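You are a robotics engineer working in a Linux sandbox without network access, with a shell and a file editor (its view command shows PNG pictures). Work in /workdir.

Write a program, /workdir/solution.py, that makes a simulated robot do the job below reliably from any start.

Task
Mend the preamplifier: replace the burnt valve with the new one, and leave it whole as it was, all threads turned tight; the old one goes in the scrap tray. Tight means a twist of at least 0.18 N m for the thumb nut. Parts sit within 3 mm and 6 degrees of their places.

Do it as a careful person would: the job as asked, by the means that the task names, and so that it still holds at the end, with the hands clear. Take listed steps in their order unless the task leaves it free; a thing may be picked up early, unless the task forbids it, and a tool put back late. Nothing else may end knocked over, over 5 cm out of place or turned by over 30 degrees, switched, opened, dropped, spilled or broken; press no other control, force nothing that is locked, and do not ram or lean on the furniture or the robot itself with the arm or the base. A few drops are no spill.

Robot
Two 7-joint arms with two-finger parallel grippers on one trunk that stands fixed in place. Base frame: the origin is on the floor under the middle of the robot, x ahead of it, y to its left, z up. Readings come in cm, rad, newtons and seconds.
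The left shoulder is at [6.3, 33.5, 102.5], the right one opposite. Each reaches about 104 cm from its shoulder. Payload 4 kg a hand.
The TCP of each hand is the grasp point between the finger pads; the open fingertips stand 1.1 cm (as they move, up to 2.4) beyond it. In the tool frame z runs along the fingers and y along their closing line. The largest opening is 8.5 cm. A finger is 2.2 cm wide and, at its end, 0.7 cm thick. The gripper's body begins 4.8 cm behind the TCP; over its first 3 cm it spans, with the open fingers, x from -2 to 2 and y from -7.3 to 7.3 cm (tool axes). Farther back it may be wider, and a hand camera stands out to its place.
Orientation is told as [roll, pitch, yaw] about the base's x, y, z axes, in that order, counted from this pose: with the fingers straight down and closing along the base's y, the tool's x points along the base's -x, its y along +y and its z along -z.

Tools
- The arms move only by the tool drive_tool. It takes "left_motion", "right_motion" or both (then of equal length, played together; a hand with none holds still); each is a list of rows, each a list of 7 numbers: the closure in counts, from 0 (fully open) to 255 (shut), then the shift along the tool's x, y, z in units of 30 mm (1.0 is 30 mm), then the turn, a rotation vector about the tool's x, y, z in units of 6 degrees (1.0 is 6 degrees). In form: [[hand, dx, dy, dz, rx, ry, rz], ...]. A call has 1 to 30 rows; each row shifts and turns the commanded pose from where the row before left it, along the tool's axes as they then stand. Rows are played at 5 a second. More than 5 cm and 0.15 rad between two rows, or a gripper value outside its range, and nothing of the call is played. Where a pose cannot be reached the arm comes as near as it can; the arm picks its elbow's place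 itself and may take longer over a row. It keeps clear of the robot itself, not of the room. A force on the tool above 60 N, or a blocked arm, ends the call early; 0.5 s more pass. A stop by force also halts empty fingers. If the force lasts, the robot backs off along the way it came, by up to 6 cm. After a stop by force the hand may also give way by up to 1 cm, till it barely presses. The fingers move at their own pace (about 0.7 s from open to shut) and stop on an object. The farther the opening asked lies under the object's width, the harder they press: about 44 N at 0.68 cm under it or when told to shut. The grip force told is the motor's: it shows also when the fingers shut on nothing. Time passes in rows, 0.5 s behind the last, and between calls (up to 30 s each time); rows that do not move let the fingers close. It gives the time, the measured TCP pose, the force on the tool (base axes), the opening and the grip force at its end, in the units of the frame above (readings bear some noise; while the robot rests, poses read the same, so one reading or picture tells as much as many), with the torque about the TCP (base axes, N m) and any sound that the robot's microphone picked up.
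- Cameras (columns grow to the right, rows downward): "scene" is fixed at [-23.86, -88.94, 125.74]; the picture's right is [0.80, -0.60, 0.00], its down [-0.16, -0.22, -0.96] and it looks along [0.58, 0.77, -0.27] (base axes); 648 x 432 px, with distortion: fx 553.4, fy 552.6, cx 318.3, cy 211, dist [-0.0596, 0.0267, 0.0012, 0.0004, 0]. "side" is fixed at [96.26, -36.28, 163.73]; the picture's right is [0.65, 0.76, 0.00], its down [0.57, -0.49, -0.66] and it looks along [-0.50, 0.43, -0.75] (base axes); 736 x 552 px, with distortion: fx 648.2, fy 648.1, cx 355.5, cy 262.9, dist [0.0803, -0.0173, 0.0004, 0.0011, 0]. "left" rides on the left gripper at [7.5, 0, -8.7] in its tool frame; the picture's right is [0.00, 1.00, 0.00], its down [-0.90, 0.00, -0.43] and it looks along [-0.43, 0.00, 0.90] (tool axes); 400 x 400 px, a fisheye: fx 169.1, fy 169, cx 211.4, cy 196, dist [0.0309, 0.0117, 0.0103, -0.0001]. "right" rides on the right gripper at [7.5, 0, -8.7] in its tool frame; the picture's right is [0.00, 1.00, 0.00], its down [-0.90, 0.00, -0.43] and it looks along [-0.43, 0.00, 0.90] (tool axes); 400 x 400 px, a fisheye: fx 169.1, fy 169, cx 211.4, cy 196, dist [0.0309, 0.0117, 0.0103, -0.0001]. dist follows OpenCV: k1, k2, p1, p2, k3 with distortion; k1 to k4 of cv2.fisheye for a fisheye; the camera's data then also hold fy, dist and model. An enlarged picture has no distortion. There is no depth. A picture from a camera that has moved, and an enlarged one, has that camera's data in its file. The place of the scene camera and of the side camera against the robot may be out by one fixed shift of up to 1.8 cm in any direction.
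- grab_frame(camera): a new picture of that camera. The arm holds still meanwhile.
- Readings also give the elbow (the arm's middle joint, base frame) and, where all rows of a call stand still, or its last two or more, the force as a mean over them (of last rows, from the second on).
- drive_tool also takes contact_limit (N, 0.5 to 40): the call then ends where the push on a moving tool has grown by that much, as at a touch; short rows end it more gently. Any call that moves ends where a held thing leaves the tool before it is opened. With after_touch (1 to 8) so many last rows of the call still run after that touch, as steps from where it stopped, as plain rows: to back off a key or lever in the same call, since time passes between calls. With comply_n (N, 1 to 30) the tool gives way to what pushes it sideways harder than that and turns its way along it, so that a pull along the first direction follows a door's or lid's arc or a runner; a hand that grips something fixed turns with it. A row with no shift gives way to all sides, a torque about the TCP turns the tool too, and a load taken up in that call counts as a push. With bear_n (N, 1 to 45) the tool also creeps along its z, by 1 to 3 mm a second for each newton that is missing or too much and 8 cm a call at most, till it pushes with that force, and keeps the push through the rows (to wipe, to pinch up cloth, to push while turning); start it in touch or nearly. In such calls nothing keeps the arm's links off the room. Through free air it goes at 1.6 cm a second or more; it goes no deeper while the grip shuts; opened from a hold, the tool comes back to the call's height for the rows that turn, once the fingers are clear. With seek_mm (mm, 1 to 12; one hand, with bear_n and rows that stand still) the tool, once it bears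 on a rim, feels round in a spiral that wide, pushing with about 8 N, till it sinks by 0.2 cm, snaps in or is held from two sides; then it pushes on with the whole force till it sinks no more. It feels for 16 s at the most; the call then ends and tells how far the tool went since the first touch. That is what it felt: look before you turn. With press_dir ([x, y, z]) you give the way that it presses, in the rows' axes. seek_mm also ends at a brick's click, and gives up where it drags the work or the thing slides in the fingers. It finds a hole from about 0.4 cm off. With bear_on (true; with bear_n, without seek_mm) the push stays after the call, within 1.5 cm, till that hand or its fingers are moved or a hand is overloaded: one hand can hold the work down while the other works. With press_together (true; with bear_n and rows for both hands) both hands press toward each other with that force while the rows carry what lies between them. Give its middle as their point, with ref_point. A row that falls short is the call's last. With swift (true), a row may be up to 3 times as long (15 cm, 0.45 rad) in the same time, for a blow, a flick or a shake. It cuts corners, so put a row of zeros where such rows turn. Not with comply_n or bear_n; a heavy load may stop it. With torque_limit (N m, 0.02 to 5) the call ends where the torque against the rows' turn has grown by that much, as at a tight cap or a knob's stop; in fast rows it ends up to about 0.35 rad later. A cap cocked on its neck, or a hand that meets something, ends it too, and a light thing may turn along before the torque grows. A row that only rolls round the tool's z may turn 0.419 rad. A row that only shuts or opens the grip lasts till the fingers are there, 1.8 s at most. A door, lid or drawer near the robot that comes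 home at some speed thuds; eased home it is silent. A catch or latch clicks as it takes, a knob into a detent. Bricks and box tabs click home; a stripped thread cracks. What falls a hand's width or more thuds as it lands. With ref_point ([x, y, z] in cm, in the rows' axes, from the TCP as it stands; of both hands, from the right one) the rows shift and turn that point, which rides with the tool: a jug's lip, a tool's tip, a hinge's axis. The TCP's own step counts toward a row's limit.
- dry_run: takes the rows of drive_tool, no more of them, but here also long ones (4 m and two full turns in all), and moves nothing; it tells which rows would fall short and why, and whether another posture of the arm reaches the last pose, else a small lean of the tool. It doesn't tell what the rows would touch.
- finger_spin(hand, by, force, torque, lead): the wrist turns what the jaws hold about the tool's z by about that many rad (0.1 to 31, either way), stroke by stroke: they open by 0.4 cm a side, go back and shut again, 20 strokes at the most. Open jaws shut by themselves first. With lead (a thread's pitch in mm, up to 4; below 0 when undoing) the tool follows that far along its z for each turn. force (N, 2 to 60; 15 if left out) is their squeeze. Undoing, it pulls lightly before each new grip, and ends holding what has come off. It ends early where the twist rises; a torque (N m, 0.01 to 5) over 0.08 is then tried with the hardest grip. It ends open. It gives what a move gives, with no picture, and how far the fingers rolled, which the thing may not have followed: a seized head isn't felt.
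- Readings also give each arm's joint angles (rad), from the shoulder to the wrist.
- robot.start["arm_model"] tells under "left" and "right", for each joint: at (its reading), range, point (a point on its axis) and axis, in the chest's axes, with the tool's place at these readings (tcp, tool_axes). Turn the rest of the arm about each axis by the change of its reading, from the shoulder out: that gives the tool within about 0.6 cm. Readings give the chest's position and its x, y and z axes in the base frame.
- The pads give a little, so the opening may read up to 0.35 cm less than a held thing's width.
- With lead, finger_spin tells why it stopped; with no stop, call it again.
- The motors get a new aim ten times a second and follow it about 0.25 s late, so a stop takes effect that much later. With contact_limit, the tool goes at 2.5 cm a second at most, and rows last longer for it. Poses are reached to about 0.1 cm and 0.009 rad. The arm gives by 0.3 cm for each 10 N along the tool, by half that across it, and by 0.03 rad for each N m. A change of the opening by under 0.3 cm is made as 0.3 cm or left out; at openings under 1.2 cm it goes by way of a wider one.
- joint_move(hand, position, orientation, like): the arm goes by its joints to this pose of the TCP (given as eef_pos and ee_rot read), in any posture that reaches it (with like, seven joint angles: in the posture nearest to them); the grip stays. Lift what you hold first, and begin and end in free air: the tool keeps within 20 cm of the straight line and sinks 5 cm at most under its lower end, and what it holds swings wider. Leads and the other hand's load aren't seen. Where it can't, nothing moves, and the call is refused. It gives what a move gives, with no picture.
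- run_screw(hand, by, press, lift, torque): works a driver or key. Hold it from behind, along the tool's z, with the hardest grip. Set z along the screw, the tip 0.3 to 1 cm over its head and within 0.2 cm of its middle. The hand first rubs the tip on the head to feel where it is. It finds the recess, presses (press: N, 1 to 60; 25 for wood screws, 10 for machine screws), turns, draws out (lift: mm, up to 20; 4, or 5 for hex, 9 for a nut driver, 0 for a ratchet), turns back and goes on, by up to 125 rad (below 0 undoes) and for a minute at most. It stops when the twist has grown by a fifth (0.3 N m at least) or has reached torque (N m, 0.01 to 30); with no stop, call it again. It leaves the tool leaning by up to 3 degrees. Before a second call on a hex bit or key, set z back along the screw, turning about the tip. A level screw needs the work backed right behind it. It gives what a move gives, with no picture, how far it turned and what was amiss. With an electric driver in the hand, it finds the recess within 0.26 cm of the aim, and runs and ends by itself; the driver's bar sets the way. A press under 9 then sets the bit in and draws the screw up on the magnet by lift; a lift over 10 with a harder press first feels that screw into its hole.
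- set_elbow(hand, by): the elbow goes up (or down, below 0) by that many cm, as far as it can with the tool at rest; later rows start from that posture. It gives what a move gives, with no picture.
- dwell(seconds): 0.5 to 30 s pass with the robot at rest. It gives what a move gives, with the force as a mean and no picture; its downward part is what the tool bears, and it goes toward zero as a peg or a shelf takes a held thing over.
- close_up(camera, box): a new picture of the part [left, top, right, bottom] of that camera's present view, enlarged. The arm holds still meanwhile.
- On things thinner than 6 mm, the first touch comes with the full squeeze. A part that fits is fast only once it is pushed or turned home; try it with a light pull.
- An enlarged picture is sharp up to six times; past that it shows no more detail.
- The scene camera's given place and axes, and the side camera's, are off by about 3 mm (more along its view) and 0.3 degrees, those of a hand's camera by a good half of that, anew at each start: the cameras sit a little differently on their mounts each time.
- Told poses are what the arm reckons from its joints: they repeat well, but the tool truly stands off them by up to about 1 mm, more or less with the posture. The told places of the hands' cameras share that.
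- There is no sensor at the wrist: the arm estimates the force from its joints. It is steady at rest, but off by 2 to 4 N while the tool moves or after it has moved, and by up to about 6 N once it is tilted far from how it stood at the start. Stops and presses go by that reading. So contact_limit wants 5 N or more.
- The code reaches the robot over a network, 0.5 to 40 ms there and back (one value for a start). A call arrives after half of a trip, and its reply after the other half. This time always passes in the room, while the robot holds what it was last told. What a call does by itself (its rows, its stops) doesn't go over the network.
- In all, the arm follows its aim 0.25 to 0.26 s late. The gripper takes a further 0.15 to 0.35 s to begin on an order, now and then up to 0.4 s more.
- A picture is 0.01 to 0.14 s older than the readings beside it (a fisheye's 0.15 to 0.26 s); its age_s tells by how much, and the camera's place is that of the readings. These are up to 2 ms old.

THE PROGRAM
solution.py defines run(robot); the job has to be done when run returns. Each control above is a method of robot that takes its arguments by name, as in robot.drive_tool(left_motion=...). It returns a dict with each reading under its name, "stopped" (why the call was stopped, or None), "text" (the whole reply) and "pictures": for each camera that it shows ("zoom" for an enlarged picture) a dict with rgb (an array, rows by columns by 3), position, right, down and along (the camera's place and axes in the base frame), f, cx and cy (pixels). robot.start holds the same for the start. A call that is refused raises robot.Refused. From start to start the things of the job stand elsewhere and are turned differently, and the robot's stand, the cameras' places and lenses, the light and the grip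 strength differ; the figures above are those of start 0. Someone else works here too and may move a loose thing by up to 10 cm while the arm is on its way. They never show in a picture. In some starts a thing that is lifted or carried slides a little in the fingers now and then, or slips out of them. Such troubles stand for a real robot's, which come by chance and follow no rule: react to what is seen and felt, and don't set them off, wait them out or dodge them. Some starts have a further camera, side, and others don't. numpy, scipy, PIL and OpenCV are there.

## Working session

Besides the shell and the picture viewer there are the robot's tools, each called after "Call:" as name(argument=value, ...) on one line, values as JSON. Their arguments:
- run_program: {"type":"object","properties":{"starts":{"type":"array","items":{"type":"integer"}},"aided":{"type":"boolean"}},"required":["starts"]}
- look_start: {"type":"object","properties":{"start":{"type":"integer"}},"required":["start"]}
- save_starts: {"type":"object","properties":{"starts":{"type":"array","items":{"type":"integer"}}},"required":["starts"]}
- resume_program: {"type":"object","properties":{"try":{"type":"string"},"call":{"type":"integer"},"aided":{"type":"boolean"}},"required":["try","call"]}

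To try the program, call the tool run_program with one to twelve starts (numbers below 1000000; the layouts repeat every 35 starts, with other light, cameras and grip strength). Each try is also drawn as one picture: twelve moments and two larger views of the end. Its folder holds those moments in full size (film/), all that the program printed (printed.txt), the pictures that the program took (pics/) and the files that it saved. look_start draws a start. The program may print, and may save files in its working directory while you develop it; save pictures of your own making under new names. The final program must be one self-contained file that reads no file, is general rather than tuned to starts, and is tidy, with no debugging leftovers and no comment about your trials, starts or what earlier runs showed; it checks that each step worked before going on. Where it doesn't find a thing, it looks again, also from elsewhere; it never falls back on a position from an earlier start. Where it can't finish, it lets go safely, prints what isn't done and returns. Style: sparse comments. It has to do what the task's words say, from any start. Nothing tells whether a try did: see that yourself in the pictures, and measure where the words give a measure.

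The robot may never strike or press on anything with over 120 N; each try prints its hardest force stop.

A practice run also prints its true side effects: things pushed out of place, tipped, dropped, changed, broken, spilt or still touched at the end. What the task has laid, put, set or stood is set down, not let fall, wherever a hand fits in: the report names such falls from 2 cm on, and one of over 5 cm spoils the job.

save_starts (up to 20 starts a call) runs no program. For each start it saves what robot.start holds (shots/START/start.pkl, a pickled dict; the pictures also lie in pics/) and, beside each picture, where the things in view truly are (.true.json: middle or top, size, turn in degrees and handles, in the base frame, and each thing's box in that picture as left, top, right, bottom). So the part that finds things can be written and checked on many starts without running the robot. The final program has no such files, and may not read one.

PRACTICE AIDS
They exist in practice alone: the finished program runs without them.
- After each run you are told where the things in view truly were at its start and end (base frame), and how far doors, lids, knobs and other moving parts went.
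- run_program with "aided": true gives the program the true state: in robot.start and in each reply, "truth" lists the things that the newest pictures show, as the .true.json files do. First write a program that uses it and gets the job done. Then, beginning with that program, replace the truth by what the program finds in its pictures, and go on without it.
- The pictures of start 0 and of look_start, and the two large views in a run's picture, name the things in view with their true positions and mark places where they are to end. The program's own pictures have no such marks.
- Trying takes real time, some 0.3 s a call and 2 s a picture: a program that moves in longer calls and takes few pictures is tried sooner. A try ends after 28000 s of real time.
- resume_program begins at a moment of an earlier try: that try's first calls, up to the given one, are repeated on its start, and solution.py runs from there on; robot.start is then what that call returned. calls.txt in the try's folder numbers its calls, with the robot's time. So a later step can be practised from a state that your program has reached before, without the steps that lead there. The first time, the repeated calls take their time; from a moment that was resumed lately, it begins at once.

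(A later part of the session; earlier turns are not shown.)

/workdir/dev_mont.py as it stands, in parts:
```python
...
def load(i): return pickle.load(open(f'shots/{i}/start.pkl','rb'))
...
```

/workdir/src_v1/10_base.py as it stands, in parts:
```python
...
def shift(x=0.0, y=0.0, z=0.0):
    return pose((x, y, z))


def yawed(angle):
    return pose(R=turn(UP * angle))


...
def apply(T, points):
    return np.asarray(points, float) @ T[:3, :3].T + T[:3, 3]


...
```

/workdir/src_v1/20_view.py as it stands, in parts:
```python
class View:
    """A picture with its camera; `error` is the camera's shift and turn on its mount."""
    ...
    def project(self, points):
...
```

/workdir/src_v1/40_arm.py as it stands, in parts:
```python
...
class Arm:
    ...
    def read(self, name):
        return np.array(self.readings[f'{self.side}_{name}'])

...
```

View /workdir/v/m.png

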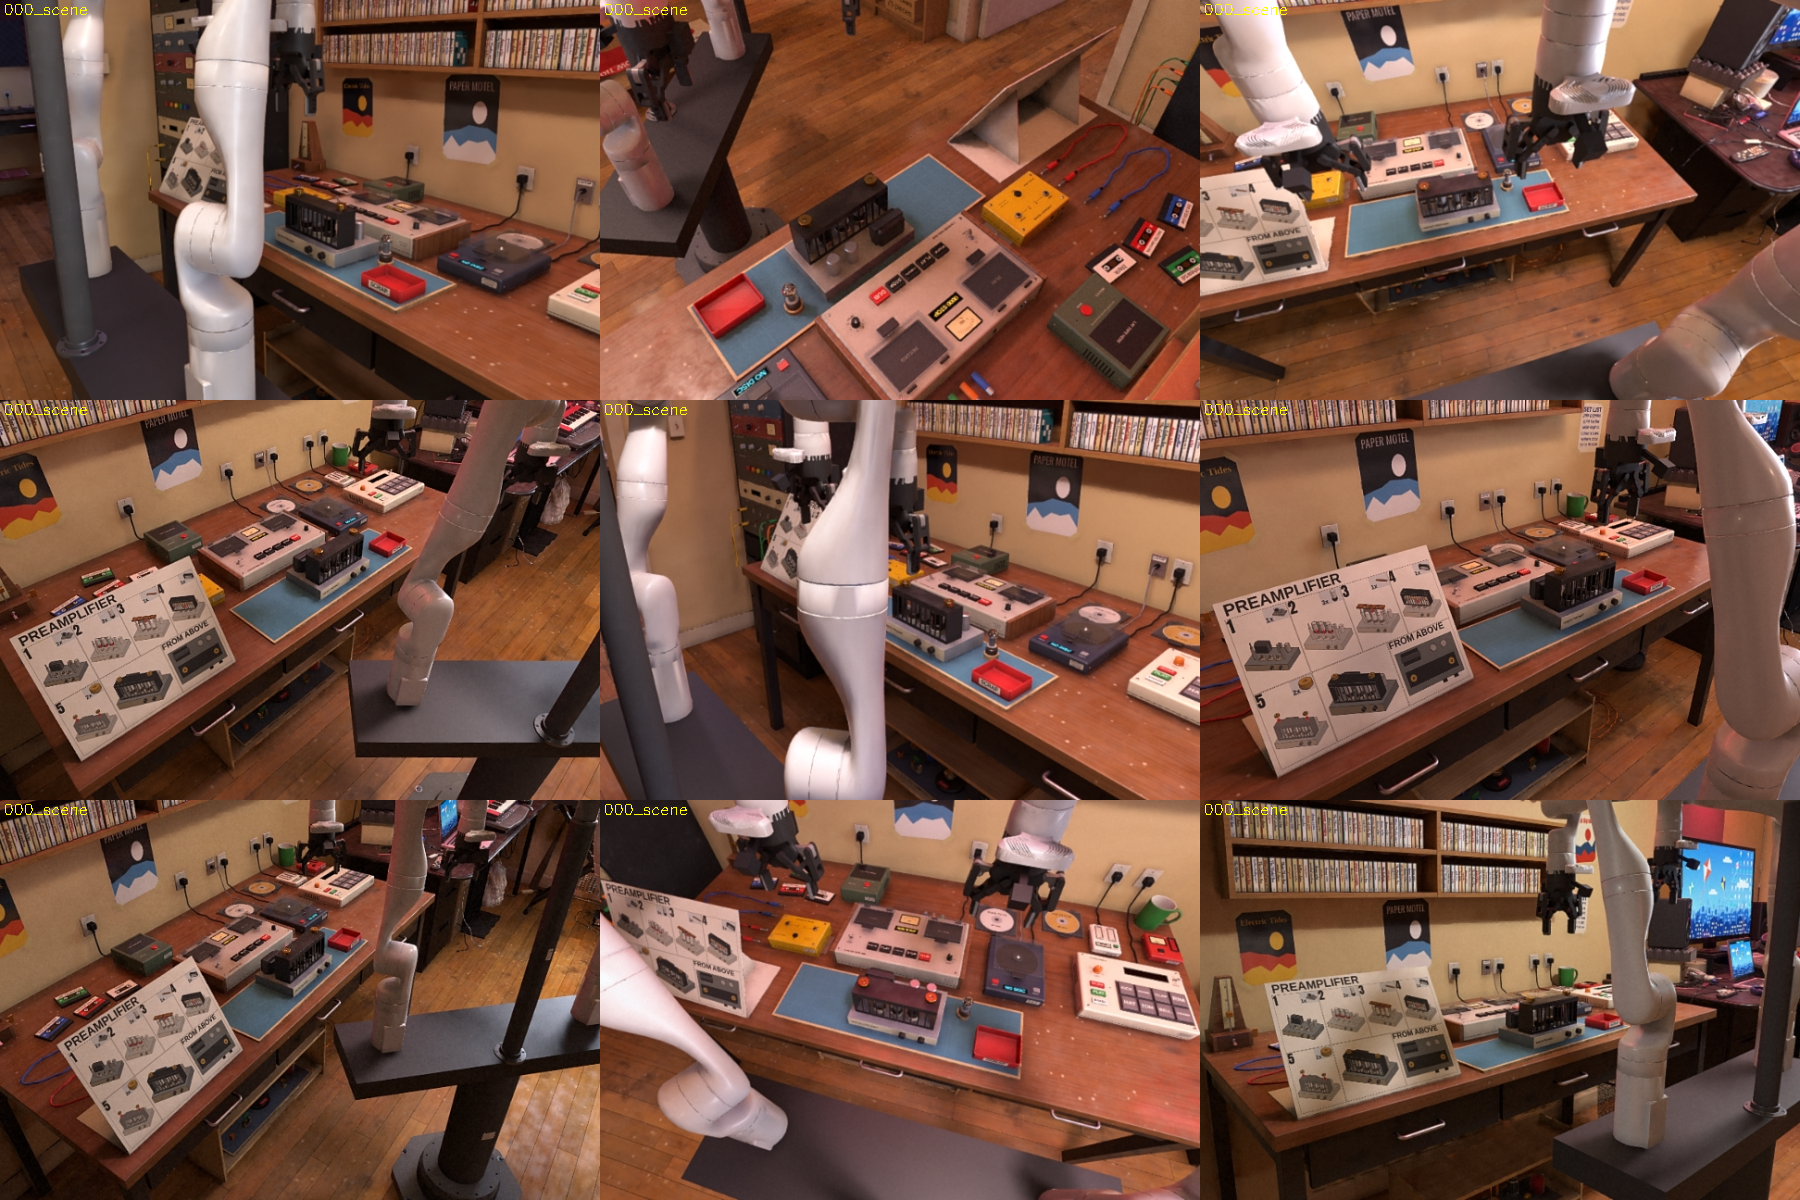

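```bash
cd /workdir && cat dev_list.py | head -20; cat > dev/t13.py <<'E'
exec(open('dev/lib.py').read())
import json
pts={13:((191,157),(236,262)),22:((227,145),(278,278)),25:((192,155),(243,240)),32:((138,111),(148,217)),9:((231,166),(258,287))}
V={}
for i in pts:
    s=pickle.load(open(f'shots/{i}/start.pkl','rb')); p=s['pictures']['scene']
    t=[t for f in glob.glob(f'shots/{i}/pics/*.true.json') for t in (lambda j: j if isinstance(j,list) else j.get('things',j))(json.load(open(f))) if t['name']=='preamplifier chassis'][0]
    A=shift(*t['centre'][:2],t['foot_top_z'][0])@yawed(np.radians(t['yaw']))@shift(y=-1.9)
    V[i]=(View(p),A,p['rgb'].shape[1]/600)
for k in (0,1):
    f=least_squares(lambda x:np.concatenate([V[i][0].project(apply(V[i][1],x))-np.array(pts[i][k])*V[i][2] for i in pts]),[-40,0,10])
    print(np.round(f.x,1),np.round(f.fun))
E
python dev/t13.py
```

```text
import pickle,json,glob,numpy as np
def things(i):
    th={}
    for f in glob.glob(f'shots/{i}/pics/*.true.json'):
        for t in json.load(open(f))['things']:
            if 'centre' in t and ('size' in t or (t['name'],tuple(t['centre'])) not in th): th[(t['name'],tuple(t['centre']))]=t
    return th
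if __name__=='__main__':
  for i in range(35):
    s=pickle.load(open(f'shots/{i}/start.pkl','rb'))
    th=things(i)
    ch=[t for k,t in th.items() if k[0]=='preamplifier chassis'][0]
    c=np.array(ch['centre']); a=np.radians(ch['yaw']); R=np.array([[np.cos(a),-np.sin(a)],[np.sin(a),np.cos(a)]])
    print(i,ch['centre'],ch['yaw'],ch['size'],'L',np.round(s['left_eef_pos']),'R',np.round(s['right_eef_pos']),round(s['chest position'][2]), ' '.join(k+str(np.round(p['position']).astype(int).tolist())+'f%d'%p['f'] for k,p in s['pictures'].items() if k in('scene','side')).replace(', ',','))
    print('     ',' '.join(k[0].split()[0][:5]+str(np.round((np.array(k[1])-c)[:2]@R,1).tolist()).replace(' ','') for k in sorted(th) if 'pream' not in k[0] and 'cage' not in k[0] and 'nut' not in k[0]))
[-41.8   6.4  26.3] [ 15.  -3.   6.   1.  -4.   9.  -2.  -9. -13.   1.]
[-41.4  -7.6   0.2] [ 16.  -5.  -1.   3.  -5.  20.   3.  -8.  -2. -12.]
```

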